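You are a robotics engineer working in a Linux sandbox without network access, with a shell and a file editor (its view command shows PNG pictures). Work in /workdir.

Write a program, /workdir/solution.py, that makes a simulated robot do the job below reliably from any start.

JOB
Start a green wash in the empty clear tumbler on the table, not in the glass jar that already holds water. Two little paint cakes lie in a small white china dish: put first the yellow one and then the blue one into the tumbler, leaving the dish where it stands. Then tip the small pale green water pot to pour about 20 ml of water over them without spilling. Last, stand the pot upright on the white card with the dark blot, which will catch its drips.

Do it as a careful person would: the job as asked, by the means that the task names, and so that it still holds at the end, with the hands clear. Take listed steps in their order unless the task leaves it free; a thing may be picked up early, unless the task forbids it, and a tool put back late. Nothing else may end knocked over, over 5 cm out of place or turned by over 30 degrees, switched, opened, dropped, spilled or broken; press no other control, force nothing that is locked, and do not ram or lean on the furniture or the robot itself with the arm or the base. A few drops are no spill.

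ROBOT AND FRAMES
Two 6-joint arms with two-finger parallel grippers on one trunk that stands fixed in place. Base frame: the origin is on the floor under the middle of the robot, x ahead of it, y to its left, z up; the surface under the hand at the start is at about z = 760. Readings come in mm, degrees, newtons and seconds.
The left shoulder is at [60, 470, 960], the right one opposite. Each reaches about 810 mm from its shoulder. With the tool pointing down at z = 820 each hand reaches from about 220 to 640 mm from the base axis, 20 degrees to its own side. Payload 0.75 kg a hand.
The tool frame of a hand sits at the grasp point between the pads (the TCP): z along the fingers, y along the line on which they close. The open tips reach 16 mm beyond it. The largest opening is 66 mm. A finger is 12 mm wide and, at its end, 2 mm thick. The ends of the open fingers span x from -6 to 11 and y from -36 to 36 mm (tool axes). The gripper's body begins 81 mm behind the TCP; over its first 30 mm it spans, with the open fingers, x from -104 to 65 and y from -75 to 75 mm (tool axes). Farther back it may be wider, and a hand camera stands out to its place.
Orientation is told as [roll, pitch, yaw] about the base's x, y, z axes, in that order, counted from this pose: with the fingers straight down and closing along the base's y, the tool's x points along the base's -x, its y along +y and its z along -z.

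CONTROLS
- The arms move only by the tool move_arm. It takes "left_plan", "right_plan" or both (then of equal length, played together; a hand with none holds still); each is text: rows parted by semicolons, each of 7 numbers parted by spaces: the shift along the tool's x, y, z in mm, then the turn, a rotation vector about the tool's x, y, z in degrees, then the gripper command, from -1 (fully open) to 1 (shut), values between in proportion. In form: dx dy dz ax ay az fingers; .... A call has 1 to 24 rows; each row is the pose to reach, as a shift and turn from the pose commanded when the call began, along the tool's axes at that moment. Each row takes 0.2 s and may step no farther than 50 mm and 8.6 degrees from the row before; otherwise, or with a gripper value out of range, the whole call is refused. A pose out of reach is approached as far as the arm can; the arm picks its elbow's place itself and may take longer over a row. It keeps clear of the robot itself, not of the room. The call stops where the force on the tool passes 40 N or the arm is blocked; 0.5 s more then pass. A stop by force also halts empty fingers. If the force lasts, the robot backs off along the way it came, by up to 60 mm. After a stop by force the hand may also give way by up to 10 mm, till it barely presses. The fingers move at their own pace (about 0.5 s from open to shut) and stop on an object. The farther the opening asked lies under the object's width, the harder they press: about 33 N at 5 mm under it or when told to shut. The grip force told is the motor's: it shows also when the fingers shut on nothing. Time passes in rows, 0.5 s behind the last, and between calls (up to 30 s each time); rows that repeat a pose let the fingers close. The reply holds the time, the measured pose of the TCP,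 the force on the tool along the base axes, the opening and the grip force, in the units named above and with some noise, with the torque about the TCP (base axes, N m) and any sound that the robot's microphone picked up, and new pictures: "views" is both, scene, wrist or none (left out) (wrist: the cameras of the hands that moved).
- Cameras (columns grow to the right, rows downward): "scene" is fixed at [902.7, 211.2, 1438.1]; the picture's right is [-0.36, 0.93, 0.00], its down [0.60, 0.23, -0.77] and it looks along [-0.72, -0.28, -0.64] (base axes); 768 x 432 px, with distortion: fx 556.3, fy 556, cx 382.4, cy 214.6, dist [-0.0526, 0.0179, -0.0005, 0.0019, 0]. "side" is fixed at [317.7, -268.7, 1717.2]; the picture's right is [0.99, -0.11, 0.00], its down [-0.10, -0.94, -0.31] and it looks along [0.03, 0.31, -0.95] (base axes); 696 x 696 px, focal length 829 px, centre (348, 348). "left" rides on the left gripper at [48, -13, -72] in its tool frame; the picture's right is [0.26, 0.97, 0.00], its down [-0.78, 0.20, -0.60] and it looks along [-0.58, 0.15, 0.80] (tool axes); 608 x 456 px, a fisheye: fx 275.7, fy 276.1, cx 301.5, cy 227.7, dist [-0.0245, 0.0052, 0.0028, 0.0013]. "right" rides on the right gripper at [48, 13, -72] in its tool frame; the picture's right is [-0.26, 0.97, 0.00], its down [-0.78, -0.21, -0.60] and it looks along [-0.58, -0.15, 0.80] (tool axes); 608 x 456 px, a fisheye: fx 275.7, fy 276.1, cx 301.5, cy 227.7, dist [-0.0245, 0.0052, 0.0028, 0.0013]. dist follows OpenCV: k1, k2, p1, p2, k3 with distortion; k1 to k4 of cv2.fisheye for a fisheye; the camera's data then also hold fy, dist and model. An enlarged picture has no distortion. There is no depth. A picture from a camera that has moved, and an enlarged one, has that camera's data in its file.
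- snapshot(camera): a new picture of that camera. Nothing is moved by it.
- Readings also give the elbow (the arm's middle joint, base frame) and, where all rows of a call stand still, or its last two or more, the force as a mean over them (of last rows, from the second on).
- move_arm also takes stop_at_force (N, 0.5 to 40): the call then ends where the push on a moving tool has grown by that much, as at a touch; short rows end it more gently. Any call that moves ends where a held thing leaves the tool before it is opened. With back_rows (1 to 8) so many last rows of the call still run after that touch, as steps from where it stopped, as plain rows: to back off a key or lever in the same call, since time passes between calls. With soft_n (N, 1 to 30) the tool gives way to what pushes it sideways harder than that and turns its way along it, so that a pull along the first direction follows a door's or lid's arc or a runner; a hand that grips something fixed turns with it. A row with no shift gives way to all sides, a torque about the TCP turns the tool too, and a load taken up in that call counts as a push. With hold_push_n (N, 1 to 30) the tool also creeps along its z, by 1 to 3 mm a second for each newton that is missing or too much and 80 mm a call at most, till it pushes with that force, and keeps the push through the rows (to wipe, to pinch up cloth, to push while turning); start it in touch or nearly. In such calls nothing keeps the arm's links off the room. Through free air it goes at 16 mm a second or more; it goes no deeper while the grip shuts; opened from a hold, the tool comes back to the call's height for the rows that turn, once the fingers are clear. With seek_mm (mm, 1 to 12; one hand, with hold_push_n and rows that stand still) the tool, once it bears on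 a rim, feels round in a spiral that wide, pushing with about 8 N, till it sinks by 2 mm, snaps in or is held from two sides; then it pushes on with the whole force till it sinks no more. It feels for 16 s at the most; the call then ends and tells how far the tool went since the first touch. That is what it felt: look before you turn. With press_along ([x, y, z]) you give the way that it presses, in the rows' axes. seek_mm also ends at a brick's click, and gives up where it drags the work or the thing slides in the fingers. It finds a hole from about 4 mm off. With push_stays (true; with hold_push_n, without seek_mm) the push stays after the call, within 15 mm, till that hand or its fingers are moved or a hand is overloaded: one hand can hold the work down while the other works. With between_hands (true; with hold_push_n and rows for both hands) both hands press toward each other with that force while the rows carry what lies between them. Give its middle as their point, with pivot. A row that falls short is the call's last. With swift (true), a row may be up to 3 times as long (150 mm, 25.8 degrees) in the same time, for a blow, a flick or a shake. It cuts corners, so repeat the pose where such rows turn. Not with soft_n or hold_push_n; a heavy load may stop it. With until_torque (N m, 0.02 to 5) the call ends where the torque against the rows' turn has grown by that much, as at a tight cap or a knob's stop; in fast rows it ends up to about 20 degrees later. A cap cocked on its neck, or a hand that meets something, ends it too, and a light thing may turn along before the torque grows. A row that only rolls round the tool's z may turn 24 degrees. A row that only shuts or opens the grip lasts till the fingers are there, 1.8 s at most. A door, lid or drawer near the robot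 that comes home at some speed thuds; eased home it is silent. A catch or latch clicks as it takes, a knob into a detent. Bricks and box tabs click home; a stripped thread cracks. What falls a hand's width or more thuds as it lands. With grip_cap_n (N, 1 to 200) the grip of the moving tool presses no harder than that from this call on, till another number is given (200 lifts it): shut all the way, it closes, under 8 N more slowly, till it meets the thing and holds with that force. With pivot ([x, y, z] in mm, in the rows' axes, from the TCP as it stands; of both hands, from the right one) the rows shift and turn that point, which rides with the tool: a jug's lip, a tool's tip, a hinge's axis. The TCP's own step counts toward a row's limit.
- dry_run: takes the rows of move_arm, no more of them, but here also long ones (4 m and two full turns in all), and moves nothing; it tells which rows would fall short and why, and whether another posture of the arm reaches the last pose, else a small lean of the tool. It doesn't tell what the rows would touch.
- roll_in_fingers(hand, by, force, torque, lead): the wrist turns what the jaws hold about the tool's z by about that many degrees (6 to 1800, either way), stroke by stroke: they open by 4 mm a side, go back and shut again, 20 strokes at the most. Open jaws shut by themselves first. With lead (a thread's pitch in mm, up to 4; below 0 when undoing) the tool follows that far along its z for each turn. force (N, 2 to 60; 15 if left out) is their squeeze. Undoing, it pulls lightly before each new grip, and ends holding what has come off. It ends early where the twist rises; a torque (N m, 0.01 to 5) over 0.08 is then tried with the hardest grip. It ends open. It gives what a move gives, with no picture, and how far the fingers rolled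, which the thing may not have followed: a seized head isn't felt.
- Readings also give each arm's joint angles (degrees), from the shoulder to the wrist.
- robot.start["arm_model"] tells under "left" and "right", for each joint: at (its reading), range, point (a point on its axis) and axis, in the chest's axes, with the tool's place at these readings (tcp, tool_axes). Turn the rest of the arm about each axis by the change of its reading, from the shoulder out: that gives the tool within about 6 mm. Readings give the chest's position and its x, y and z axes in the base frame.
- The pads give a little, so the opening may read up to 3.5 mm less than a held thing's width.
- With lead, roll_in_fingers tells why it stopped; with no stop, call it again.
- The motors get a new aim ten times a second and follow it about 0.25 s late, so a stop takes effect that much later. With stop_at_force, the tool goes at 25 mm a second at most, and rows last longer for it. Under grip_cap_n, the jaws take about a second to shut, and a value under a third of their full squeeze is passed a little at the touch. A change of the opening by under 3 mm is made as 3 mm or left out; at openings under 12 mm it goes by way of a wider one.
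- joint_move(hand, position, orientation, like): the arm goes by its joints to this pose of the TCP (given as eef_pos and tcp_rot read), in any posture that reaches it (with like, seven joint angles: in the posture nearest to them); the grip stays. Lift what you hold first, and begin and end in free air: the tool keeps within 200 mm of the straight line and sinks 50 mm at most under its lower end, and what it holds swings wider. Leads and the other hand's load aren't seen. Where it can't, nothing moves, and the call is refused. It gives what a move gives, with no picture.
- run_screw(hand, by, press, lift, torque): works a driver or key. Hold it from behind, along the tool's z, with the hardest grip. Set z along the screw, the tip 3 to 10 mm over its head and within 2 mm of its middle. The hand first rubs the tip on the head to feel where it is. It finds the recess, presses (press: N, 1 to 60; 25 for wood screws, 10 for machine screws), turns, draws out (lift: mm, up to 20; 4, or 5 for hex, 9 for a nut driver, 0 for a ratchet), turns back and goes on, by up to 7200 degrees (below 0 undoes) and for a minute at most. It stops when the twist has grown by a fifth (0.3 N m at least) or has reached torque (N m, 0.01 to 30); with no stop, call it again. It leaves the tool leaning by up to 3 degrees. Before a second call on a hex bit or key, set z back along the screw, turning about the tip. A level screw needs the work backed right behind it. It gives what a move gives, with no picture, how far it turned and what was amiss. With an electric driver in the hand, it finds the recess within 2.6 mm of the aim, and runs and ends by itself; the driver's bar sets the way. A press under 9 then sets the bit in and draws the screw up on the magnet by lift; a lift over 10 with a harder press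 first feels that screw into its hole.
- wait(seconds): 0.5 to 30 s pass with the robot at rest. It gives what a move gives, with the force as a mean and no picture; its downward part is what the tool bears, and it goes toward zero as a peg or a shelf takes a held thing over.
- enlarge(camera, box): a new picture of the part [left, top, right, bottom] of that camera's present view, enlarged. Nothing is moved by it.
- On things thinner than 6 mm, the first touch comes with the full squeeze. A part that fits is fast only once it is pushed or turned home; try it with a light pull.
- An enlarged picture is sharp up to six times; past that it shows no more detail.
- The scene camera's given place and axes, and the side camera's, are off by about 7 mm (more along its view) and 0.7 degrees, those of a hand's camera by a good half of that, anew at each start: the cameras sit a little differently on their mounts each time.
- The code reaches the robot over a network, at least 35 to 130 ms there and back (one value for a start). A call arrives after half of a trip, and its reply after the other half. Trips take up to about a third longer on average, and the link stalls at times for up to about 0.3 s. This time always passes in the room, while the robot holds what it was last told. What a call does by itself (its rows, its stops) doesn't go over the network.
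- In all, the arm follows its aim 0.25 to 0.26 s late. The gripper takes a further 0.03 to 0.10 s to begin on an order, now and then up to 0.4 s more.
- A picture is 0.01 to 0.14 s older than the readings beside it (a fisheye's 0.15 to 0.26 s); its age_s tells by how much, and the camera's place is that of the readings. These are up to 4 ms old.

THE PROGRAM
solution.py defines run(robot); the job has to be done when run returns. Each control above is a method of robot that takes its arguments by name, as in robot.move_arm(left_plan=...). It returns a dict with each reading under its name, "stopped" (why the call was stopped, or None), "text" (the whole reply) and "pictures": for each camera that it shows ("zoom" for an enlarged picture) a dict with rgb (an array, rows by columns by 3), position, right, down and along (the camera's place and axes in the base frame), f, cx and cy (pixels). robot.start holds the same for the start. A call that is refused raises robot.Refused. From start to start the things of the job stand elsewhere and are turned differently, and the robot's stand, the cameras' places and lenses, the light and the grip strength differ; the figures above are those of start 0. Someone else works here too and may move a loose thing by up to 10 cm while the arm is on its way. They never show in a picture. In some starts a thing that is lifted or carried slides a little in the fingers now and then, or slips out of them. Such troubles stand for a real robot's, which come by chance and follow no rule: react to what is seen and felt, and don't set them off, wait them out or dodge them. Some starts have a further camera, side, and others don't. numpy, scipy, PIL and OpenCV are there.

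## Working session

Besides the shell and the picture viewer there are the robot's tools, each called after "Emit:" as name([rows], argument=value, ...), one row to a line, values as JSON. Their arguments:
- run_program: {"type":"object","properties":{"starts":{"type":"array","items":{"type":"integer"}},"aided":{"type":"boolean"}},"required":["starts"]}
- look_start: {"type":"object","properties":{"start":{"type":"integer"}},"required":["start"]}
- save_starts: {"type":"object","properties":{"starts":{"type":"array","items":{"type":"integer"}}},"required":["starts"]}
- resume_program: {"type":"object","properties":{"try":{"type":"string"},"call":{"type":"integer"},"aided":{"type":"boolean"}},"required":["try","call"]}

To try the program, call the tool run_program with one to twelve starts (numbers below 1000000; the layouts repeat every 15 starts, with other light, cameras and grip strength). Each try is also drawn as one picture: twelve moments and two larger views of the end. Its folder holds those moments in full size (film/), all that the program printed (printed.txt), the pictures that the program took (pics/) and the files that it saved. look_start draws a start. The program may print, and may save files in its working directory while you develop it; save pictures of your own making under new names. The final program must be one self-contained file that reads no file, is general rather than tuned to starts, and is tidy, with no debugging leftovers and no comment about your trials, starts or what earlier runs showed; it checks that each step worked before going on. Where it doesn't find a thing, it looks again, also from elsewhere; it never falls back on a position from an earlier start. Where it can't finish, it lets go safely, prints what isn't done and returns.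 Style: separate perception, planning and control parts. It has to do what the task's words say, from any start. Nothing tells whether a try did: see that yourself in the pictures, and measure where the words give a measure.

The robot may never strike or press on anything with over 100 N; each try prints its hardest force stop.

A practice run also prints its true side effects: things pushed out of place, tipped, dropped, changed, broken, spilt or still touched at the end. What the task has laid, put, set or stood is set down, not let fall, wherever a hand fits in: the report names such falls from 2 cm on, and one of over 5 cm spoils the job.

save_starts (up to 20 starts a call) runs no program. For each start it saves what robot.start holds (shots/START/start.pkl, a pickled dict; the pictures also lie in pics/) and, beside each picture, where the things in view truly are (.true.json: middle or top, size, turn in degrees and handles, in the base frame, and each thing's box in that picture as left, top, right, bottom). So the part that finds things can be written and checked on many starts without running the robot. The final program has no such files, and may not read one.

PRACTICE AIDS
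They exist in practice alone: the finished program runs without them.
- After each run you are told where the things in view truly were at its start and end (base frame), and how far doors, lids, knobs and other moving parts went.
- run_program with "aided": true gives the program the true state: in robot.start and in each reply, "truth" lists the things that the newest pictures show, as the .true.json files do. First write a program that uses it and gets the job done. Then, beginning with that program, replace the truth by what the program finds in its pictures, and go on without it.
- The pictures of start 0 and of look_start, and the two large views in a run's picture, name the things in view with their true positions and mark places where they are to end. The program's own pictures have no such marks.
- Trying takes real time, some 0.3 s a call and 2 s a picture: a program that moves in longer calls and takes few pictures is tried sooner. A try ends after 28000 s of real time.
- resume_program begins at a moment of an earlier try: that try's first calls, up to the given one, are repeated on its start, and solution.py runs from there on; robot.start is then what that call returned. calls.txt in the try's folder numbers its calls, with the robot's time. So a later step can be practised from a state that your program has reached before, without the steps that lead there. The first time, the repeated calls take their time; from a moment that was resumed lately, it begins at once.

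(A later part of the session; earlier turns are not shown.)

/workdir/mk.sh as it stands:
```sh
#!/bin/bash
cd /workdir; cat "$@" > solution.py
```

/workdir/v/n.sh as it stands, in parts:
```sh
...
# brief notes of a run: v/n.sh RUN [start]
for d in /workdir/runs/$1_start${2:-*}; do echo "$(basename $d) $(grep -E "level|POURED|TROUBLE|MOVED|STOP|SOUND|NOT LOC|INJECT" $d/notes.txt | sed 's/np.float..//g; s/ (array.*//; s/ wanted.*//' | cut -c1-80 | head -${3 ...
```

```bash
cd /workdir && for d in runs/041_start71 runs/038_start41 runs/041_start60 runs/041_start65 runs/038_start30 runs/038_start35; do echo $d; grep -E "find|tip .* to 0|set down|TROUBLE|MOVED" $d/notes.txt | cut -c1-190 | sed 's/np.float64//; s/array//g'; done; grep -h TROUBLE runs/04[15]_start*/notes.txt runs/038_start*/notes.txt | cut -d' ' -f2- | cut -c1-70 | sort | uniq -c | sort -rn
```

```text
runs/041_start71
[10/4] find [] {'dish': ([470., 150.]), 'tumbler': ([485.,   1.]), 'pot': ([ 540., -128.]), 'card': ([ 404., -221.])}
[25/15] plan set down [479.55 142.54 802.83] [542.77 119.32 800.25] [542.77 119.32 762.25]
[113/67] tip ((79.66160165936924), -1, 0.08) to 0 got 0.05 lip [493.27 -95.17 906.53] clock 291.2
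[120/73] tip ((79.66160165936924), -1, 0.08) to 0 got 0.14 lip [497.43 -91.34 906.  ] clock 319.4
runs/038_start41
[10/4] find [] {'dish': ([473., 149.]), 'tumbler': ([488.,  -1.]), 'pot': ([ 543., -131.]), 'card': ([ 406., -224.])}
[25/15] plan set down [482.43 141.46 802.76] [545.33 179.93 800.13] [545.33 179.93 762.13]
[111/69] tip ((79.67757615340217), -1, 0.08) to 0 got 0.6 lip [461.14 -88.34 905.95] clock 299.0
[118/75] tip ((79.67757615340217), -1, 0.08) to 0 got 0.04 lip [503.33 -82.32 905.54] clock 326.7
runs/041_start60
[10/4] find [] {'dish': ([425., 197.]), 'tumbler': ([485.,  -5.]), 'pot': ([ 474., -133.]), 'card': ([ 377., -210.])}
[25/15] plan set down [431.74 189.28 802.5 ] [465.35 134.94 798.94] [465.35 134.94 760.94]
[105/67] tip ((79.30098248860071), -1, 0.08) to 0 got 0.23 lip [490.38 -68.98 902.66] clock 277.1
[112/73] tip ((79.30098248860071), -1, 0.08) to 0 got 0.08 lip [457.82 -93.2  906.97] clock 303.6
runs/041_start65
[10/4] find [] {'dish': ([427., 196.]), 'tumbler': ([497.,  -1.]), 'pot': ([491., -97.]), 'card': ([ 370., -171.])}
[28/15] plan set down [436.01 189.71 802.31] [469.59 135.84 799.41] [469.59 135.84 761.41]
[114/67] tip ((71.06702403347174), -1, 0.08) to 0 got 0.04 lip [492.15 -93.52 904.39] clock 289.6
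[121/73] tip ((71.06702403347174), -1, 0.08) to 0 got 0.29 lip [494.68 -69.14 904.83] clock 316.8
runs/038_start30
[10/4] find [] {'dish': ([425., 198.]), 'tumbler': ([484.,  -5.]), 'pot': ([ 472., -132.]), 'card': ([ 376., -210.])}
[25/15] plan set down [430.89 192.95 802.35] [504.03 199.94 798.03] [504.03 199.94 759.85]
[111/69] tip ((79.33412378784807), -1, 0.08) to 0 got 0.22 lip [494.57 -73.64 903.38] clock 292.1
[118/75] tip ((79.33412378784807), -1, 0.08) to 0 got 0.14 lip [485.65 -67.16 905.48] clock 319.2
runs/038_start35
[10/4] find [] {'dish': ([426., 199.]), 'tumbler': ([496.,   3.]), 'pot': ([490., -94.]), 'card': ([ 370., -169.])}
[25/15] plan set down [433.88 191.36 802.34] [467.41 137.51 799.32] [467.41 137.51 761.32]
[109/71] tip ((71.31417577610421), -1, 0.08) to 0 got 0.2 lip [498.74 -82.62 906.15] clock 281.8
[116/77] tip ((71.31417577610421), -1, 0.08) to 0 got 0.23 lip [476.55 -57.   904.22] clock 309.4
      5 TROUBLE the pot is not made out in the fingers
      3 TROUBLE the tumbler is out of reach with this grip
      3 TROUBLE the fingers missed the blue cake
      2 TROUBLE the yellow cake has slipped from the fingers
      2 TROUBLE the pot has slid too far in the fingers
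      2 TROUBLE the left arm was stopped: stopped in row 5 (left hand): the he
      2 TROUBLE the card is out of reach with this grip
      2 TROUBLE the blue cake has slipped from the fingers
      1 TROUBLE the right arm was stopped: stopped in row 9 (right hand): the 
      1 TROUBLE the right arm was stopped: stopped in row 7 (right hand): the 
      1 TROUBLE the pot has turned too far in the fingers
      1 TROUBLE the pot has slipped from the fingers
```

```bash
cd /workdir && grep -l "not made out in the fingers" runs/04[1-5]_start*/notes.txt runs/038_start*/notes.txt; for f in $(grep -l "not made out in the fingers" runs/04[1-5]_start*/notes.txt runs/038_start*/notes.txt); do echo $f; grep -v glide $f | grep -B6 -A8 "not made out in the fingers" | cut -c1-150 | head -70; done
```

```text
runs/038_start36/notes.txt
runs/038_start36/notes.txt
[118/69] pot [493.07 -29.34 760.  ] tilt 0.0 sup 0.97 from guess [ 0.06 -0.36  0.  ] 0.0
[120/71] pot [493.04 -29.31 760.  ] tilt 0.0 sup 0.97 from guess [-0.03  0.03  0.  ] 0.0
[122/71] shut 46.2 tips [493.23 -18.23 776.7 ]
[124/73] pot [491.03 -29.89 795.43] tilt 0.67 sup 0.8 from guess [1.41 0.71 0.16] 0.38
[125/77] pot [490.53 -29.66 795.39] tilt 0.63 sup 0.8 from guess [0.19 0.1  0.08] 0.11
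[127/81] pot [442.32  -6.45 768.96] tilt 19.78 sup 0.29 from guess [ -6.66  -2.04 -30.64] 19.59
[127/81] TROUBLE the pot is not made out in the fingers
[128/81] RECOVERED
[129/85] pot [442.53  -5.23 768.89] tilt 18.76 sup 0.29 from guess [ -6.12  -1.67 -31.53] 18.71
[129/85] TROUBLE the pot is not made out in the fingers
[130/85] RECOVERED
[131/89] pot [442.54  -5.34 769.07] tilt 19.12 sup 0.26 from guess [ -6.34  -1.6  -31.6 ] 19.08
[131/89] TROUBLE the pot is not made out in the fingers
[132/89] RECOVERED
[133/93] pot [442.55  -4.86 768.81] tilt 18.6 sup 0.29 from guess [ -5.92  -1.43 -32.04] 18.57
[133/93] TROUBLE the pot is not made out in the fingers
[134/93] RECOVERED
[135/97] pot [442.57  -5.4  769.85] tilt 19.12 sup 0.28 from guess [ -6.47  -1.48 -31.16] 19.09
[135/97] TROUBLE the pot is not made out in the fingers
[136/97] RECOVERED
[137/101] pot [442.54  -5.67 770.31] tilt 19.28 sup 0.31 from guess [ -6.41  -1.45 -30.63] 19.15
[137/101] plan set down [444.38  11.4  932.37] [368.88  -0.4  929.71] [368.88  -0.4  809.71]
[145/102] open 61.6 tips [370.3    0.04 811.11]
[147/102] open 65.6 tips [373.33  -0.08 927.46]
[147/102] TROUBLE the tumbler is out of reach with this grip
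[149/102] open 65.6 tips [373.43   0.13 927.89]
[149/102] RECOVERED
```

```bash
cd /workdir && cat src/f_pot.py | sed -n 1,110p; grep -c fit_slid_pot runs/038_start36/solution.py; ls v/t5*.py v/t4*.py | tr '\n' ' '; grep -l "38,36\|38, 36" v/*.py
```

```text
# ======================================================================================
# Perception: the pot and its water
# ======================================================================================

POT_OUTSIDE = np.array([[16.0, 0.0], [23.8, 8.6], [24.0, 29.6], [18.0, 45.1], [21.0, 54.2]])
POT_INSIDE = np.array([[15.0, 2.5], [21.5, 9.6], [21.5, 29.0], [15.5, 44.9], [19.25, 54.9]])
POT_NECK, POT_MOUTH = POT_INSIDE[-2:]


def radius_at(profile, z):
    return np.interp(z, profile[:, 1], profile[:, 0])


POT_POINTS = np.vstack([circle(radius_at(POT_OUTSIDE, z), z, count=24) for z in (0, 4, 8.6, 19, 29.6, 37, 45, 55)])


def seen_through(eye, points, ring, margin=0.0):
    """Which points of an upright round thing are seen within one of its rings (radius, height)."""
    crossing = eye + (points - eye) * ((ring[1] - eye[2]) / (points[:, 2] - eye[2] + 1e-9))[:, None]
    return np.hypot(crossing[:, 0], crossing[:, 1]) < ring[0] - margin


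def pot_edges(view, pot):
    """Points of the pot (in its frame) that a view shows as edges, with normals toward the pot's paler side."""
    eye = apply(inverse(pot), view.eye)
    heights = np.arange(POT_OUTSIDE[0, 1], POT_OUTSIDE[-1, 1])
    body = np.c_[radius_at(POT_OUTSIDE, heights), heights]
    points, normals = [], []
    for ring in POT_OUTSIDE[[1, 2, 4]]:
        around = circle(*ring, count=90)
        beyond = circle(ring[0] + 0.4, ring[1], count=90)
        free = ~np.any([seen_through(eye, beyond, other) for other in body], axis=0)
        points.append(around[free])
        normals.append(-normals_of(view.project(apply(pot, around)))[free])
    for ring, other in ((POT_MOUTH, POT_NECK), (POT_NECK, POT_MOUTH)):
        around = circle(*ring, count=90)
        free = seen_through(eye, around, other, 0.5) & (around[:, :2] @ unit(eye[:2]) > -0.3 * ring[0])
        points.append(around[free])
        normals.append(normals_of(view.project(apply(pot, around)))[free])
    return np.vstack(points), np.vstack(normals)


def fit_pot(view, guess, standing=False, seat=None):
    """The pot's pose near a guess, and the share of its visible edges that the view bears out.

    A held pot is seen nearly along its axis, so that its tilt shows poorly; but pads that
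    hold its belly keep it near its seat, the pose in which they took it.
    """
    colours = view.colours(1.0)
    pale = 2 * colours[..., 1] - 1.5 * colours[..., 0]
    pixel = view.mm_per_pixel(apply(guess, UP * 45))
    free = np.array([1, 1, 0, 0, 0, 0] if standing else [1, 1, 1, 1, 1, 0])
    belly = pose(UP * 22)

    def placed(x):
        return guess @ belly @ pose((x * free)[:3], turn((x * free)[3:])) @ inverse(belly)

    def unseated(x):
        local = np.eye(4) if seat is None else inverse(seat) @ placed(x)
        return np.array([0.4 * (local @ belly)[0, 3], 0.5 * np.degrees(local[1, 2])])

    x = np.zeros(6)
    for reach in (6, 4, 2, 1, 1):
        points, normals = pot_edges(view, placed(x))
        pixels = view.project(apply(placed(x), points))
        found, rise = find_steps(pale, pixels, normals, max(2, reach / pixel))
        shown = view.shows(pixels)
        use = shown & (rise > 4)
        if use.sum() < 30:
            return guess, 0.0

        def gaps(x):
            return pixel * np.sum((view.project(apply(placed(x), points)) - found) * normals, 1)[use]

        x = least_squares(lambda x: np.r_[softened(gaps(x), reach / 6), reach * unseated(x), x / 50], x).x
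    return placed(x), np.sum(np.abs(gaps(x)) < max(0.35, pixel)) / shown.sum()


def fit_standing_pot(view, xy):
    """The same for a pot that stands near a place: level, or else a little askew, as on the card's edge."""
    level = fit_pot(view, pose(on_table(xy)), standing=True)
    if level[1] > 0.6:
        return level
    askew = fit_pot(view, level[0])
    return askew if askew[1] > 0.65 and tilt_of(askew[0]) < 8 else level


def fit_slid_pot(view, seat):
    """The same for a pot that may have slid from its seat, as far as to hang by its lip."""
    lip = pose(UP * POT_MOUTH[1])
    guesses = [seat @ lip @ pose(-UP * drop, turn([0, swing, 0])) @ inverse(lip)
               for drop in (10, 20, 32) for swing in (-20, 0, 20)]
    return max((fit_pot(view, guess) for guess in guesses), key=lambda fit: fit[1])


def water_left(view, pot):
    """Millilitres in a nearly upright pot, from the water's edge on its wall, or None."""
    colours = view.colours(1.2) + 4
    greenish = np.log(colours[..., 1] / colours[..., 2])
    eye, up, pixel = apply(inverse(pot), view.eye), pot[2, :3], view.mm_per_pixel(pot[:3, 3])

    def edge(level, x=0.0, y=0.0):
        """The edge's pixels, and which of them are seen through the mouth."""
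        ring = circle(radius_at(POT_INSIDE, level), level, count=120)
        ring[:, 2] -= ring[:, :2] @ up[:2] / up[2]
        ring[:, :2] += x, y
        pixels = view.project(apply(pot, ring))
        in_sight = seen_through(eye, ring, POT_MOUTH, 1) & seen_through(eye, ring, POT_NECK, 0.8)
        return pixels, in_sight & view.shows(pixels)

0
v/t4.py v/t40.py v/t41.py v/t42.py v/t43.py v/t44.py v/t45.py v/t46.py v/t5.py v/t31.py
v/t32.py
```

```bash
cd /workdir && cp -r src old/src_046 && ./mk.sh src/*.py dev/dbg.py && python3 -m py_compile solution.py && grep -c INJECT solution.py
```

```text
0
```

Emit:
run_program(starts=[72,73,74,75,76,77,78,79,80,81,82,86])

```text
start 72: the program ran to its end; ended at 366 s after 194 calls; force stops 1, the hardest at 40 N; side effects: none; picture: runs/046_start72/film.png
truly, at the start (base frame, mm): lemon yellow cake middle [470.0, 151.0, 768.0], turned -90.0 degrees; spare rinsing glass middle [354.0, 78.0, 806.0], turned 122.0 degrees; cobalt blue cake middle [480.0, 140.0, 776.0], turned -92.0 degrees; celadon water pot middle [461.0, -47.0, 787.0], turned -78.0 degrees; blotted card middle [395.0, -182.0, 761.0], turned -162.0 degrees; trial card middle [586.0, -185.0, 761.0], turned -94.0 degrees; china tinting dish middle [475.0, 150.0, 772.0], turned -90.0 degrees; supply drawer middle [532.0, -150.0, 665.0], slid to 0.0 (shut 0.0, open 320.0)
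truly, at the end (base frame, mm): lemon yellow cake middle [350.0, 77.0, 776.0], turned 173.0 degrees; spare rinsing glass middle [354.0, 78.0, 806.0], turned 122.0 degrees; cobalt blue cake middle [353.0, 81.0, 784.0], turned 122.0 degrees; celadon water pot middle [393.0, -183.0, 789.0], turned -75.0 degrees; blotted card middle [395.0, -182.0, 761.0], turned -162.0 degrees; embosser lever middle [667.0, -460.0, 969.0], turned to -0.0 degrees (shut 0.0, open 50.0)
truly, parts that move: supply drawer slides from 0 (shut) to 320 (open) mm: 0 at the start, 0 to 0 on the way, 0 at the end; right ribbon tab turns from 0 (shut) to 50 (open) degrees: -1 at the start, -1 to -1 on the way, -1 at the end; embosser lever turns from 0 (shut) to 50 (open) degrees: -0 at the start, -0 to -0 on the way, -0 at the end; left ribbon tab turns from 0 (shut) to 50 (open) degrees: -0 at the start, -0 to -0 on the way, -0 at the end; embossing die slides from 0 (shut) to 12 (open) mm: 0 at the start, 0 to 0 on the way, 0 at the end
Trying again: the left arm was stopped: stopped in row 4 (left hand): the force on the tool passed its limit at 40 N (the readings are from after the stop); the commanded pose is now the measured one.
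Done: both cakes and about 20 ml of water are in the tumbler, and the pot is on the card.

start 73: the program ran to its end; ended at 350 s after 187 calls; force stops 0; side effects: none; picture: runs/046_start73/film.png
truly, at the start (base frame, mm): lemon yellow cake middle [420.0, 201.0, 768.0], turned -90.0 degrees; spare rinsing glass middle [470.0, 67.0, 806.0], turned 87.0 degrees; cobalt blue cake middle [431.0, 190.0, 776.0], turned -92.0 degrees; celadon water pot middle [487.0, -86.0, 787.0], turned -178.0 degrees; blotted card middle [329.0, -6.0, 761.0], turned 97.0 degrees; china tinting dish middle [425.0, 200.0, 772.0], turned -90.0 degrees; quill pen middle [584.0, 239.0, 763.0], turned -91.0 degrees; brown pencil stub middle [596.0, 233.0, 762.0], turned -92.0 degrees
truly, at the end (base frame, mm): lemon yellow cake middle [464.0, 71.0, 776.0], turned -43.0 degrees; spare rinsing glass middle [470.0, 67.0, 806.0], turned 87.0 degrees; cobalt blue cake middle [464.0, 68.0, 784.0], turned 136.0 degrees; celadon water pot middle [328.0, -4.0, 789.0], turned -150.0 degrees; blotted card middle [329.0, -6.0, 761.0], turned 97.0 degrees; embosser lever middle [617.0, -410.0, 969.0], turned to -0.0 degrees (shut 0.0, open 50.0); china tinting dish middle [425.0, 200.0, 772.0], turned -89.0 degrees
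truly, parts that move: right ribbon tab turns from 0 (shut) to 50 (open) degrees: -1 at the start, -1 to -1 on the way, -1 at the end; left ribbon tab turns from 0 (shut) to 50 (open) degrees: -0 at the start, -0 to -0 on the way, -0 at the end; embosser lever turns from 0 (shut) to 50 (open) degrees: -0 at the start, -0 to -0 on the way, -0 at the end; embossing die slides from 0 (shut) to 12 (open) mm: 0 at the start, 0 to 0 on the way, 0 at the end
Done: both cakes and about 20 ml of water are in the tumbler, and the pot is on the card.

start 74: the program ran to its end; ended at 350 s after 185 calls; force stops 0; side effects: none; picture: runs/046_start74/film.png
truly, at the start (base frame, mm): lemon yellow cake middle [370.0, 151.0, 768.0], turned -90.0 degrees; spare rinsing glass middle [337.0, 39.0, 806.0], turned -178.0 degrees; cobalt blue cake middle [381.0, 140.0, 776.0], turned -92.0 degrees; celadon water pot middle [418.0, -74.0, 787.0], turned 123.0 degrees; blotted card middle [284.0, -89.0, 761.0], turned -21.0 degrees; china tinting dish middle [375.0, 150.0, 772.0], turned -90.0 degrees; quill pen middle [534.0, 189.0, 763.0], turned -91.0 degrees; brown pencil stub middle [546.0, 183.0, 762.0], turned -92.0 degrees; fine red brush middle [559.0, 189.0, 761.0], turned -91.0 degrees; dip pen middle [575.0, 178.0, 764.0], turned -90.0 degrees; slant palette middle [626.0, 183.0, 772.0], turned -90.0 degrees; wooden cover middle [625.0, 181.0, 763.0], turned -90.0 degrees; gamboge lump middle [636.0, 170.0, 776.0], turned -90.0 degrees; natural sponge middle [625.0, 275.0, 779.0]; gilt ink stick middle [624.0, 103.0, 764.0], turned -90.0 degrees; cut glass dish middle [625.0, 278.0, 774.0], turned -90.0 degrees
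truly, at the end (base frame, mm): lemon yellow cake middle [337.0, 41.0, 776.0], turned -96.0 degrees; spare rinsing glass middle [337.0, 39.0, 806.0], turned -178.0 degrees; cobalt blue cake middle [318.0, 37.0, 776.0], turned -88.0 degrees; celadon water pot middle [287.0, -87.0, 789.0], turned 144.0 degrees; blotted card middle [284.0, -89.0, 761.0], turned -21.0 degrees; embosser lever middle [567.0, -460.0, 969.0], turned to -0.0 degrees (shut 0.0, open 50.0); embossing die middle [632.0, -460.0, 817.0], slid to 0.0 (shut 0.0, open 12.0)
truly, parts that move: embosser lever turns from 0 (shut) to 50 (open) degrees: -0 at the start, -0 to -0 on the way, -0 at the end; embossing die slides from 0 (shut) to 12 (open) mm: 0 at the start, 0 to 0 on the way, 0 at the end; left ribbon tab turns from 0 (shut) to 50 (open) degrees: -0 at the start, -0 to -0 on the way, -0 at the end; right ribbon tab turns from 0 (shut) to 50 (open) degrees: -1 at the start, -1 to -1 on the way, -1 at the end; brass hook turns from 0 (shut) to 80 (open) degrees: -0 at the start, -0 to -0 on the way, -0 at the end
Done: both cakes and about 19 ml of water are in the tumbler, and the pot is on the card.

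start 75: the program ran to its end; ended at 353 s after 185 calls; force stops 0; side effects: none; picture: runs/046_start75/film.png
truly, at the start (base frame, mm): lemon yellow cake middle [420.0, 201.0, 768.0], turned -90.0 degrees; spare rinsing glass middle [483.0, -3.0, 806.0], turned 97.0 degrees; cobalt blue cake middle [430.0, 190.0, 776.0], turned -92.0 degrees; celadon water pot middle [471.0, -132.0, 787.0], turned 164.0 degrees; blotted card middle [375.0, -214.0, 761.0], turned 96.0 degrees; china tinting dish middle [425.0, 200.0, 772.0], turned -90.0 degrees; quill pen middle [584.0, 239.0, 763.0], turned -91.0 degrees; embosser lever middle [617.0, -410.0, 969.0], turned to -0.0 degrees (shut 0.0, open 50.0); trial card middle [607.0, -135.0, 761.0], turned -94.0 degrees; brown pencil stub middle [596.0, 233.0, 762.0], turned -92.0 degrees; fine red brush middle [609.0, 239.0, 761.0], turned -91.0 degrees; dip pen middle [625.0, 228.0, 764.0], turned -90.0 degrees
truly, at the end (base frame, mm): lemon yellow cake middle [488.0, -17.0, 776.0], turned -145.0 degrees; spare rinsing glass middle [483.0, -3.0, 806.0], turned 97.0 degrees; cobalt blue cake middle [493.0, -10.0, 784.0], turned 143.0 degrees; celadon water pot middle [379.0, -213.0, 789.0], turned 165.0 degrees; blotted card middle [375.0, -214.0, 761.0], turned 96.0 degrees; embosser lever middle [617.0, -410.0, 969.0], turned to -0.0 degrees (shut 0.0, open 50.0); china tinting dish middle [425.0, 200.0, 772.0], turned -90.0 degrees; watercolour block middle [582.0, 535.0, 765.0], turned -87.0 degrees
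truly, parts that move: embosser lever turns from 0 (shut) to 50 (open) degrees: -0 at the start, -0 to -0 on the way, -0 at the end; right ribbon tab turns from 0 (shut) to 50 (open) degrees: -1 at the start, -1 to -1 on the way, -1 at the end; embossing die slides from 0 (shut) to 12 (open) mm: 0 at the start, 0 to 0 on the way, 0 at the end; left ribbon tab turns from 0 (shut) to 50 (open) degrees: -0 at the start, -0 to -0 on the way, -0 at the end
Done: both cakes and about 22 ml of water are in the tumbler, and the pot is on the card.

start 76: the program ran to its end; ended at 373 s after 193 calls; force stops 0; side effects: none; picture: runs/046_start76/film.png
truly, at the start (base frame, mm): lemon yellow cake middle [520.0, 201.0, 768.0], turned -90.0 degrees; spare rinsing glass middle [419.0, 74.0, 806.0], turned 163.0 degrees; cobalt blue cake middle [530.0, 190.0, 776.0], turned -92.0 degrees; celadon water pot middle [530.0, -172.0, 787.0], turned -67.0 degrees; blotted card middle [411.0, -115.0, 761.0], turned 119.0 degrees; china tinting dish middle [525.0, 200.0, 772.0], turned -90.0 degrees
truly, at the end (base frame, mm): lemon yellow cake middle [417.0, 76.0, 776.0], turned 132.0 degrees; spare rinsing glass middle [419.0, 74.0, 806.0], turned 164.0 degrees; cobalt blue cake middle [404.0, 92.0, 784.0], turned 1.0 degrees; celadon water pot middle [413.0, -114.0, 789.0], turned -45.0 degrees; blotted card middle [411.0, -115.0, 761.0], turned 119.0 degrees
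truly, parts that move: right ribbon tab turns from 0 (shut) to 50 (open) degrees: -1 at the start, -1 to -1 on the way, -1 at the end; supply drawer slides from 0 (shut) to 320 (open) mm: 0 at the start, 0 to 0 on the way, 0 at the end; embosser lever turns from 0 (shut) to 50 (open) degrees: -0 at the start, -0 to -0 on the way, -0 at the end; embossing die slides from 0 (shut) to 12 (open) mm: 0 at the start, 0 to 0 on the way, 0 at the end
Done: both cakes and about 22 ml of water are in the tumbler, and the pot is on the card.

start 77: the program ran to its end; ended at 375 s after 201 calls; force stops 0; side effects: dropper jug tipped; spilled 28 ml or g; something was spilt; picture: runs/046_start77/film.png
truly, at the start (base frame, mm): lemon yellow cake middle [370.0, 151.0, 768.0], turned -90.0 degrees; spare rinsing glass middle [338.0, 45.0, 806.0], turned -76.0 degrees; cobalt blue cake middle [381.0, 140.0, 776.0], turned -92.0 degrees; celadon water pot middle [440.0, -54.0, 787.0], turned -117.0 degrees; blotted card middle [351.0, -229.0, 761.0], turned 147.0 degrees; china tinting dish middle [375.0, 150.0, 772.0], turned -90.0 degrees; quill pen middle [534.0, 189.0, 763.0], turned -91.0 degrees; brown pencil stub middle [546.0, 183.0, 762.0], turned -92.0 degrees; fine red brush middle [559.0, 189.0, 761.0], turned -91.0 degrees; dip pen middle [575.0, 178.0, 764.0], turned -90.0 degrees; trial card middle [579.0, -185.0, 761.0], turned -94.0 degrees; embosser lever middle [567.0, -460.0, 969.0], turned to -0.0 degrees (shut 0.0, open 50.0); slant palette middle [626.0, 183.0, 772.0], turned -90.0 degrees; gilt ink stick middle [624.0, 103.0, 764.0], turned -90.0 degrees; gamboge lump middle [636.0, 170.0, 776.0], turned -90.0 degrees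; right ribbon tab middle [628.0, 116.0, 763.0], turned to -1.0 degrees (shut 0.0, open 50.0)
truly, at the end (base frame, mm): spare rinsing glass middle [338.0, 45.0, 806.0], turned -76.0 degrees; cobalt blue cake middle [334.0, 49.0, 784.0], turned 124.0 degrees; celadon water pot middle [344.0, -59.0, 784.0], turned -82.0 degrees; blotted card middle [351.0, -229.0, 761.0], turned 147.0 degrees; embosser lever middle [567.0, -460.0, 969.0], turned to -0.0 degrees (shut 0.0, open 50.0); watercolour block middle [532.0, 485.0, 765.0], turned -87.0 degrees; mop brush middle [485.0, 720.0, 765.0], turned 88.0 degrees; embossing die middle [632.0, -460.0, 817.0], slid to 0.0 (shut 0.0, open 12.0); green round brush middle [517.0, 714.0, 764.0], turned 90.0 degrees
truly, parts that move: embosser lever turns from 0 (shut) to 50 (open) degrees: -0 at the start, -0 to -0 on the way, -0 at the end; right ribbon tab turns from 0 (shut) to 50 (open) degrees: -1 at the start, -1 to -1 on the way, -1 at the end; left ribbon tab turns from 0 (shut) to 50 (open) degrees: -0 at the start, -0 to -0 on the way, -0 at the end; embossing die slides from 0 (shut) to 12 (open) mm: 0 at the start, 0 to 0 on the way, 0 at the end; brass hook turns from 0 (shut) to 80 (open) degrees: -0 at the start, -0 to -0 on the way, -0 at the end
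Trying again: the right arm was stopped: stopped in row 7 (right hand): the held thing left the tool; the commanded pose is now the measured one.
Trying again: the pot is not made out.
Trying again: the pot is not made out.
Trying again: the pot is not made out.
Trying again: the pot is not made out.
Not done: pour the water; stand the pot on the card; take the hands away (the pot is not made out).

start 78: the program ran to its end; ended at 338 s after 178 calls; force stops 0; side effects: none; picture: runs/046_start78/film.png
truly, at the start (base frame, mm): lemon yellow cake middle [370.0, 351.0, 768.0], turned -90.0 degrees; spare rinsing glass middle [286.0, 230.0, 806.0], turned -23.0 degrees; cobalt blue cake middle [380.0, 340.0, 776.0], turned -92.0 degrees; celadon water pot middle [438.0, 167.0, 787.0], turned 112.0 degrees; blotted card middle [304.0, 30.0, 761.0], turned 27.0 degrees; embosser lever middle [567.0, -260.0, 969.0], turned to -0.0 degrees (shut 0.0, open 50.0); china tinting dish middle [375.0, 350.0, 772.0], turned -90.0 degrees
truly, at the end (base frame, mm): spare rinsing glass middle [286.0, 230.0, 806.0], turned -23.0 degrees; cobalt blue cake middle [285.0, 237.0, 784.0], turned -39.0 degrees; celadon water pot middle [303.0, 27.0, 789.0], turned 99.0 degrees; blotted card middle [304.0, 30.0, 761.0], turned 27.0 degrees; china tinting dish middle [375.0, 350.0, 772.0], turned -90.0 degrees; embosser lever middle [567.0, -260.0, 969.0], turned to -0.0 degrees (shut 0.0, open 50.0); quill pen middle [534.0, 389.0, 763.0], turned -91.0 degrees; brown pencil stub middle [546.0, 383.0, 762.0], turned -92.0 degrees; fine red brush middle [559.0, 389.0, 761.0], turned -91.0 degrees; dip pen middle [575.0, 378.0, 764.0], turned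 -90.0 degrees
truly, parts that move: embosser lever turns from 0 (shut) to 50 (open) degrees: -0 at the start, -0 to -0 on the way, -0 at the end; right ribbon tab turns from 0 (shut) to 50 (open) degrees: -1 at the start, -1 to -1 on the way, -1 at the end; embossing die slides from 0 (shut) to 12 (open) mm: 0 at the start, 0 to 0 on the way, 0 at the end; left ribbon tab turns from 0 (shut) to 50 (open) degrees: -0 at the start, -0 to -0 on the way, -0 at the end
Done: both cakes and about 23 ml of water are in the tumbler, and the pot is on the card.

start 79: the program ran to its end; ended at 371 s after 194 calls; force stops 0; side effects: none; picture: runs/046_start79/film.png
truly, at the start (base frame, mm): lemon yellow cake middle [470.0, 201.0, 768.0], turned -90.0 degrees; spare rinsing glass middle [539.0, 85.0, 806.0], turned 69.0 degrees; cobalt blue cake middle [480.0, 190.0, 776.0], turned -92.0 degrees; celadon water pot middle [511.0, -57.0, 787.0], turned -82.0 degrees; blotted card middle [417.0, -103.0, 761.0], turned -112.0 degrees; china tinting dish middle [475.0, 200.0, 772.0], turned -90.0 degrees; quill pen middle [634.0, 239.0, 763.0], turned -91.0 degrees; brown pencil stub middle [646.0, 233.0, 762.0], turned -92.0 degrees; fine red brush middle [659.0, 239.0, 761.0], turned -91.0 degrees; dip pen middle [675.0, 228.0, 764.0], turned -90.0 degrees
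truly, at the end (base frame, mm): spare rinsing glass middle [539.0, 85.0, 806.0], turned 69.0 degrees; celadon water pot middle [418.0, -103.0, 789.0], turned -83.0 degrees; blotted card middle [417.0, -103.0, 761.0], turned -112.0 degrees; embosser lever middle [667.0, -410.0, 969.0], turned to -0.0 degrees (shut 0.0, open 50.0)
truly, parts that move: right ribbon tab turns from 0 (shut) to 50 (open) degrees: -1 at the start, -1 to -1 on the way, -1 at the end; embosser lever turns from 0 (shut) to 50 (open) degrees: -0 at the start, -0 to -0 on the way, -0 at the end; embossing die slides from 0 (shut) to 12 (open) mm: 0 at the start, 0 to 0 on the way, 0 at the end; left ribbon tab turns from 0 (shut) to 50 (open) degrees: -0 at the start, -0 to -0 on the way, -0 at the end; brass hook turns from 0 (shut) to 80 (open) degrees: -0 at the start, -0 to -0 on the way, -0 at the end
Done: both cakes and about 21 ml of water are in the tumbler, and the pot is on the card.

start 80: the program ran to its end; ended at 354 s after 190 calls; force stops 0; side effects: none; picture: runs/046_start80/film.png
truly, at the start (base frame, mm): lemon yellow cake middle [420.0, 201.0, 768.0], turned -90.0 degrees; spare rinsing glass middle [493.0, 3.0, 806.0], turned -166.0 degrees; cobalt blue cake middle [430.0, 190.0, 776.0], turned -92.0 degrees; celadon water pot middle [488.0, -94.0, 787.0], turned -113.0 degrees; blotted card middle [371.0, -165.0, 761.0], turned -111.0 degrees; china tinting dish middle [425.0, 200.0, 772.0], turned -90.0 degrees; quill pen middle [584.0, 239.0, 763.0], turned -91.0 degrees; brown pencil stub middle [596.0, 233.0, 762.0], turned -92.0 degrees; trial card middle [624.0, -135.0, 761.0], turned -94.0 degrees; embosser lever middle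 [617.0, -410.0, 969.0], turned to -0.0 degrees (shut 0.0, open 50.0); fine red brush middle [609.0, 239.0, 761.0], turned -91.0 degrees; dip pen middle [625.0, 228.0, 764.0], turned -90.0 degrees
truly, at the end (base frame, mm): lemon yellow cake middle [485.0, 19.0, 776.0], turned 133.0 degrees; spare rinsing glass middle [493.0, 3.0, 806.0], turned -166.0 degrees; cobalt blue cake middle [508.0, -2.0, 776.0], turned 94.0 degrees; celadon water pot middle [370.0, -165.0, 789.0], turned -111.0 degrees; blotted card middle [371.0, -165.0, 761.0], turned -111.0 degrees; embosser lever middle [617.0, -410.0, 969.0], turned to -0.0 degrees (shut 0.0, open 50.0); china tinting dish middle [425.0, 200.0, 772.0], turned -90.0 degrees
truly, parts that move: embosser lever turns from 0 (shut) to 50 (open) degrees: -0 at the start, -0 to -0 on the way, -0 at the end; right ribbon tab turns from 0 (shut) to 50 (open) degrees: -1 at the start, -1 to -1 on the way, -1 at the end; embossing die slides from 0 (shut) to 12 (open) mm: 0 at the start, 0 to 0 on the way, 0 at the end; left ribbon tab turns from 0 (shut) to 50 (open) degrees: -0 at the start, -0 to -0 on the way, -0 at the end; brass hook turns from 0 (shut) to 80 (open) degrees: -0 at the start, -0 to -0 on the way, -0 at the end
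Done: both cakes and about 20 ml of water are in the tumbler, and the pot is on the card.

start 81: the program ran to its end; ended at 355 s after 186 calls; force stops 0; side effects: none; picture: runs/046_start81/film.png
truly, at the start (base frame, mm): lemon yellow cake middle [420.0, 201.0, 768.0], turned -90.0 degrees; spare rinsing glass middle [451.0, 80.0, 806.0], turned 120.0 degrees; cobalt blue cake middle [430.0, 190.0, 776.0], turned -92.0 degrees; celadon water pot middle [492.0, -29.0, 787.0], turned -84.0 degrees; blotted card middle [343.0, -131.0, 761.0], turned 143.0 degrees; china tinting dish middle [425.0, 200.0, 772.0], turned -90.0 degrees; quill pen middle [584.0, 239.0, 763.0], turned -91.0 degrees; brown pencil stub middle [596.0, 233.0, 762.0], turned -92.0 degrees; fine red brush middle [609.0, 239.0, 761.0], turned -91.0 degrees; dip pen middle [625.0, 228.0, 764.0], turned -90.0 degrees; slant palette middle [676.0, 233.0, 772.0], turned -90.0 degrees; natural sponge middle [675.0, 325.0, 779.0]; wooden cover middle [675.0, 231.0, 763.0], turned -90.0 degrees; gamboge lump middle [686.0, 220.0, 776.0], turned -90.0 degrees; cut glass dish middle [675.0, 328.0, 774.0], turned -90.0 degrees
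truly, at the end (base frame, mm): lemon yellow cake middle [447.0, 84.0, 776.0], turned -45.0 degrees; spare rinsing glass middle [451.0, 80.0, 806.0], turned 120.0 degrees; cobalt blue cake middle [447.0, 85.0, 784.0], turned 134.0 degrees; celadon water pot middle [344.0, -129.0, 789.0], turned -78.0 degrees; blotted card middle [343.0, -131.0, 761.0], turned 143.0 degrees; embosser lever middle [617.0, -410.0, 969.0], turned to -0.0 degrees (shut 0.0, open 50.0); china tinting dish middle [425.0, 200.0, 772.0], turned -90.0 degrees; watercolour block middle [582.0, 535.0, 765.0], turned -87.0 degrees
truly, parts that move: right ribbon tab turns from 0 (shut) to 50 (open) degrees: -1 at the start, -1 to -1 on the way, -1 at the end; embosser lever turns from 0 (shut) to 50 (open) degrees: -0 at the start, -0 to -0 on the way, -0 at the end; embossing die slides from 0 (shut) to 12 (open) mm: 0 at the start, 0 to 0 on the way, 0 at the end; left ribbon tab turns from 0 (shut) to 50 (open) degrees: -0 at the start, -0 to -0 on the way, -0 at the end
Done: both cakes and about 22 ml of water are in the tumbler, and the pot is on the card.

start 82: the program ran to its end; ended at 365 s after 193 calls; force stops 0; side effects: none; picture: runs/046_start82/film.png
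truly, at the start (base frame, mm): lemon yellow cake middle [420.0, 201.0, 768.0], turned -90.0 degrees; spare rinsing glass middle [484.0, 50.0, 806.0], turned -140.0 degrees; cobalt blue cake middle [431.0, 190.0, 776.0], turned -92.0 degrees; celadon water pot middle [489.0, -167.0, 787.0], turned -155.0 degrees; blotted card middle [320.0, -171.0, 761.0], turned -130.0 degrees; china tinting dish middle [425.0, 200.0, 772.0], turned -90.0 degrees; trial card middle [600.0, -135.0, 761.0], turned -94.0 degrees; embosser lever middle [617.0, -410.0, 969.0], turned to -0.0 degrees (shut 0.0, open 50.0)
truly, at the end (base frame, mm): lemon yellow cake middle [483.0, 46.0, 776.0], turned 175.0 degrees; spare rinsing glass middle [484.0, 50.0, 806.0], turned -140.0 degrees; cobalt blue cake middle [488.0, 46.0, 784.0], turned 127.0 degrees; celadon water pot middle [324.0, -169.0, 789.0], turned -139.0 degrees; blotted card middle [320.0, -171.0, 761.0], turned -130.0 degrees; embosser lever middle [617.0, -410.0, 969.0], turned to -0.0 degrees (shut 0.0, open 50.0); china tinting dish middle [425.0, 200.0, 772.0], turned -90.0 degrees; watercolour block middle [582.0, 535.0, 765.0], turned -87.0 degrees
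truly, parts that move: embosser lever turns from 0 (shut) to 50 (open) degrees: -0 at the start, -0 to -0 on the way, -0 at the end; right ribbon tab turns from 0 (shut) to 50 (open) degrees: -1 at the start, -1 to -1 on the way, -1 at the end; embossing die slides from 0 (shut) to 12 (open) mm: 0 at the start, 0 to 0 on the way, 0 at the end; left ribbon tab turns from 0 (shut) to 50 (open) degrees: -0 at the start, -0 to -0 on the way, -0 at the end
Done: both cakes and about 21 ml of water are in the tumbler, and the pot is on the card.

start 86: the program ran to its end; ended at 368 s after 190 calls; force stops 0; side effects: none; picture: runs/046_start86/film.png
truly, at the start (base frame, mm): lemon yellow cake middle [470.0, 151.0, 768.0], turned -90.0 degrees; spare rinsing glass middle [487.0, -1.0, 806.0], turned 67.0 degrees; cobalt blue cake middle [480.0, 140.0, 776.0], turned -92.0 degrees; celadon water pot middle [542.0, -132.0, 787.0], turned -137.0 degrees; blotted card middle [399.0, -224.0, 761.0], turned 3.0 degrees; china tinting dish middle [475.0, 150.0, 772.0], turned -90.0 degrees
truly, at the end (base frame, mm): lemon yellow cake middle [496.0, -11.0, 776.0], turned -47.0 degrees; spare rinsing glass middle [487.0, -1.0, 806.0], turned 67.0 degrees; cobalt blue cake middle [495.0, -14.0, 784.0], turned 140.0 degrees; celadon water pot middle [399.0, -222.0, 789.0], turned -129.0 degrees; blotted card middle [399.0, -224.0, 761.0], turned 3.0 degrees; embosser lever middle [667.0, -460.0, 969.0], turned to -0.0 degrees (shut 0.0, open 50.0)
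truly, parts that move: right ribbon tab turns from 0 (shut) to 50 (open) degrees: -1 at the start, -1 to -1 on the way, -1 at the end; embosser lever turns from 0 (shut) to 50 (open) degrees: -0 at the start, -0 to -0 on the way, -0 at the end; left ribbon tab turns from 0 (shut) to 50 (open) degrees: -0 at the start, -0 to -0 on the way, -0 at the end; embossing die slides from 0 (shut) to 12 (open) mm: 0 at the start, 0 to 0 on the way, 0 at the end
Done: both cakes and about 19 ml of water are in the tumbler, and the pot is on the card.
```

```bash
cd /workdir; sed -n '/===== pour/,$p' runs/046_start77/notes.txt | cut -c1-170 | head -40; echo; grep -B4 -A4 STOP runs/046_start72/notes.txt | cut -c1-170; echo; for s in 78 75 76 81 74; do grep -E "level|POURED|tip .* to [5-9]" runs/046_start$s/notes.txt | sed 's/(np.float64.*) to/to/' | cut -c1-100 | tr '\n' ';'; echo; done
```

```text
[88/49] ===== pour clock 233.5 cpu 76.69
[91/53] pot [439.66 -57.32 760.  ] tilt 0.0 sup 0.89 from guess [ 0.6  -0.12  0.  ] 0.0
[91/53] level 34.37 0
[94/57] pot [439.69 -57.91 760.  ] tilt 0.0 sup 0.9 from guess [ 0.03 -0.59  0.  ] 0.0
[95/57] glide [438.7  -47.82 822.22] miss [-1.06 -1.01 -1.15] 0.48 F [1.3, 1.8, 5.3]
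[96/59] pot [439.6  -57.66 760.  ] tilt 0.0 sup 0.97 from guess [-0.08  0.25  0.  ] 0.0
[97/59] glide [438.62 -47.57 777.22] miss [1.08 1.1  1.34] 0.45 F [-5.6, -4.8, 6.0]
[98/59] glide [438.62 -47.57 777.22] miss [0.96 0.44 0.67] 0.29 F [-0.2, 1.3, 4.1]
[99/59] shut 46.2 tips [439.57 -47.09 777.73]
[100/59] glide [439.57 -47.09 824.73] miss [ 0.12 -0.63 -2.85] 0.3 F [-2.5, -1.0, -9.0]
[101/63] pot [439.83 -57.58 804.61] tilt 0.74 sup 0.86 from guess [ 0.89 -0.38  0.2 ] 0.85
[102/63] STOP stopped in row 7 (right hand): the held thing left the tool; the commanded pose is now the measured one
[102/63] TROUBLE the right arm was stopped: stopped in row 7 (right hand): the held thing left the tool; the commanded pose is now the measured one
[104/63] open 20.0 tips [361.82 -28.21 828.13]
[106/63] open 66.0 tips [365.44 -40.92 882.01]
[106/63] RECOVERED
[109/66] MOVED pot [363.44 -37.81] [344.44 -63.81]
[109/67] pot [344.92 -68.28 760.  ] tilt 0.0 sup 0.16 from guess [ 0.49 -4.46  0.  ] 0.0
[109/67] pot [336.24 -59.13 757.35] tilt 17.19 sup 0.31 from guess [-8.68  9.15 -2.65] 17.19
[109/68] pot [345.2  -68.06 760.  ] tilt 0.0 sup 0.12 from guess [ 0.76 -4.25  0.  ] 0.0
[109/68] pot [336.04 -58.4  757.19] tilt 18.09 sup 0.33 from guess [-9.16  9.67 -2.81] 18.09
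[109/68] TROUBLE the pot is not made out
[111/68] open 66.0 tips [340.7  -78.34 883.81]
[111/68] RECOVERED
[113/72] pot [342.98 -69.55 760.  ] tilt 0.0 sup 0.15 from guess [-1.46 -5.74  0.  ] 0.0
[113/72] pot [336.86 -62.84 762.87] tilt 12.24 sup 0.29 from guess [-6.12  6.71  2.87] 12.24
[113/73] pot [342.96 -69.36 760.  ] tilt 0.0 sup 0.15 from guess [-0.47 -5.55  0.  ] 0.0
[113/73] pot [335.57 -55.84 759.01] tilt 21.22 sup 0.34 from guess [-7.39 13.52 -0.99] 21.22
[113/73] TROUBLE the pot is not made out
[115/73] open 66.0 tips [ 314.96 -105.61  881.  ]
[115/73] RECOVERED
[130/81] find [] {'dish': array([374.58, 147.07]), 'tumbler': array([337.82,  41.57]), 'card': array([ 347.97, -228.36]), 'pot': array([344., -62.])}
[132/85] pot [342.18 -71.95 760.  ] tilt 0.0 sup 0.14 from guess [-1.82 -9.95  0.  ] 0.0
[132/85] pot [336.75 -62.44 762.42] tilt 13.1 sup 0.29 from guess [-5.42  9.51  2.42] 13.1
[132/86] pot [342.53 -71.05 760.  ] tilt 0.0 sup 0.12 from guess [-0.47 -7.05  0.  ] 0.0
[132/86] pot [336.61 -62.34 762.4 ] tilt 13.32 sup 0.29 from guess [-5.93  8.71  2.4 ] 13.32
[132/86] TROUBLE the pot is not made out
[134/86] open 66.0 tips [ 315.64 -104.92  876.53]
[134/86] RECOVERED
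[136/90] pot [342.6  -70.95 760.  ] tilt 0.0 sup 0.13 from guess [-1.4  -8.95  0.  ] 0.0

[30/16] glide [515.47  87.88 768.82] miss [-0.23 -0.29  0.17] 0.18 F [6.7, -4.5, 5.3]
[31/16] glide [515.47  87.88 760.82] miss [ 0.73 -0.72  0.98] 0.33 F [-1.3, 0.4, 6.3]
[32/16] open 36.8 tips [515.54  87.79 762.  ]
[34/16] open 65.8 tips [516.74  87.17 882.9 ]
[35/16] STOP stopped in row 4 (left hand): the force on the tool passed its limit at 40 N (the readings are from after the stop); the commanded pose is now the measured o
[35/16] TROUBLE the left arm was stopped: stopped in row 4 (left hand): the force on the tool passed its limit at 40 N (the readings are from after the stop); the command
[37/16] open 65.8 tips [514.96  88.93 887.89]
[37/16] RECOVERED
[40/18] rim white_edge [475.65 148.39] 36.95 0.93

[88/53] level 34.37 0;[103/71] tip to 77.11 got 77.07 lip [290.47 238.79 876.09] clock 279.5;[107/75] level 11.63 0;[107/75] POURED 22.74 fill 34.37 tilt 77.84 hb 2.08;
[93/53] level 34.81 0;[109/71] tip to 76.36 got 75.83 lip [475.01 -15.49 871.09] clock 295.8;[113/75] level 13.18 0;[113/75] POURED 21.63 fill 34.81 tilt 76.23 hb 2.69;
[99/53] level 33.65 0;[116/71] tip to 78.38 got 77.89 lip [412.42  60.45 870.56] clock 314.9;[120/75] level 11.89 0;[120/75] POURED 21.76 fill 33.65 tilt 78.96 hb 2.97;
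[95/53] level 35.39 0;[111/71] tip to 75.39 got 75.35 lip [441.85  73.71 875.7 ] clock 298.0;[115/75] level 13.61 0;[115/75] POURED 21.78 fill 35.39 tilt 75.73 hb 2.83;
[91/53] level 35.68 0;[110/71] tip to 74.9 got 74.51 lip [331.46  26.88 875.52] clock 294.3;[114/75] level 16.28 0;[114/75] POURED 19.4 fill 35.68 tilt 74.72 hb 4.89;
```

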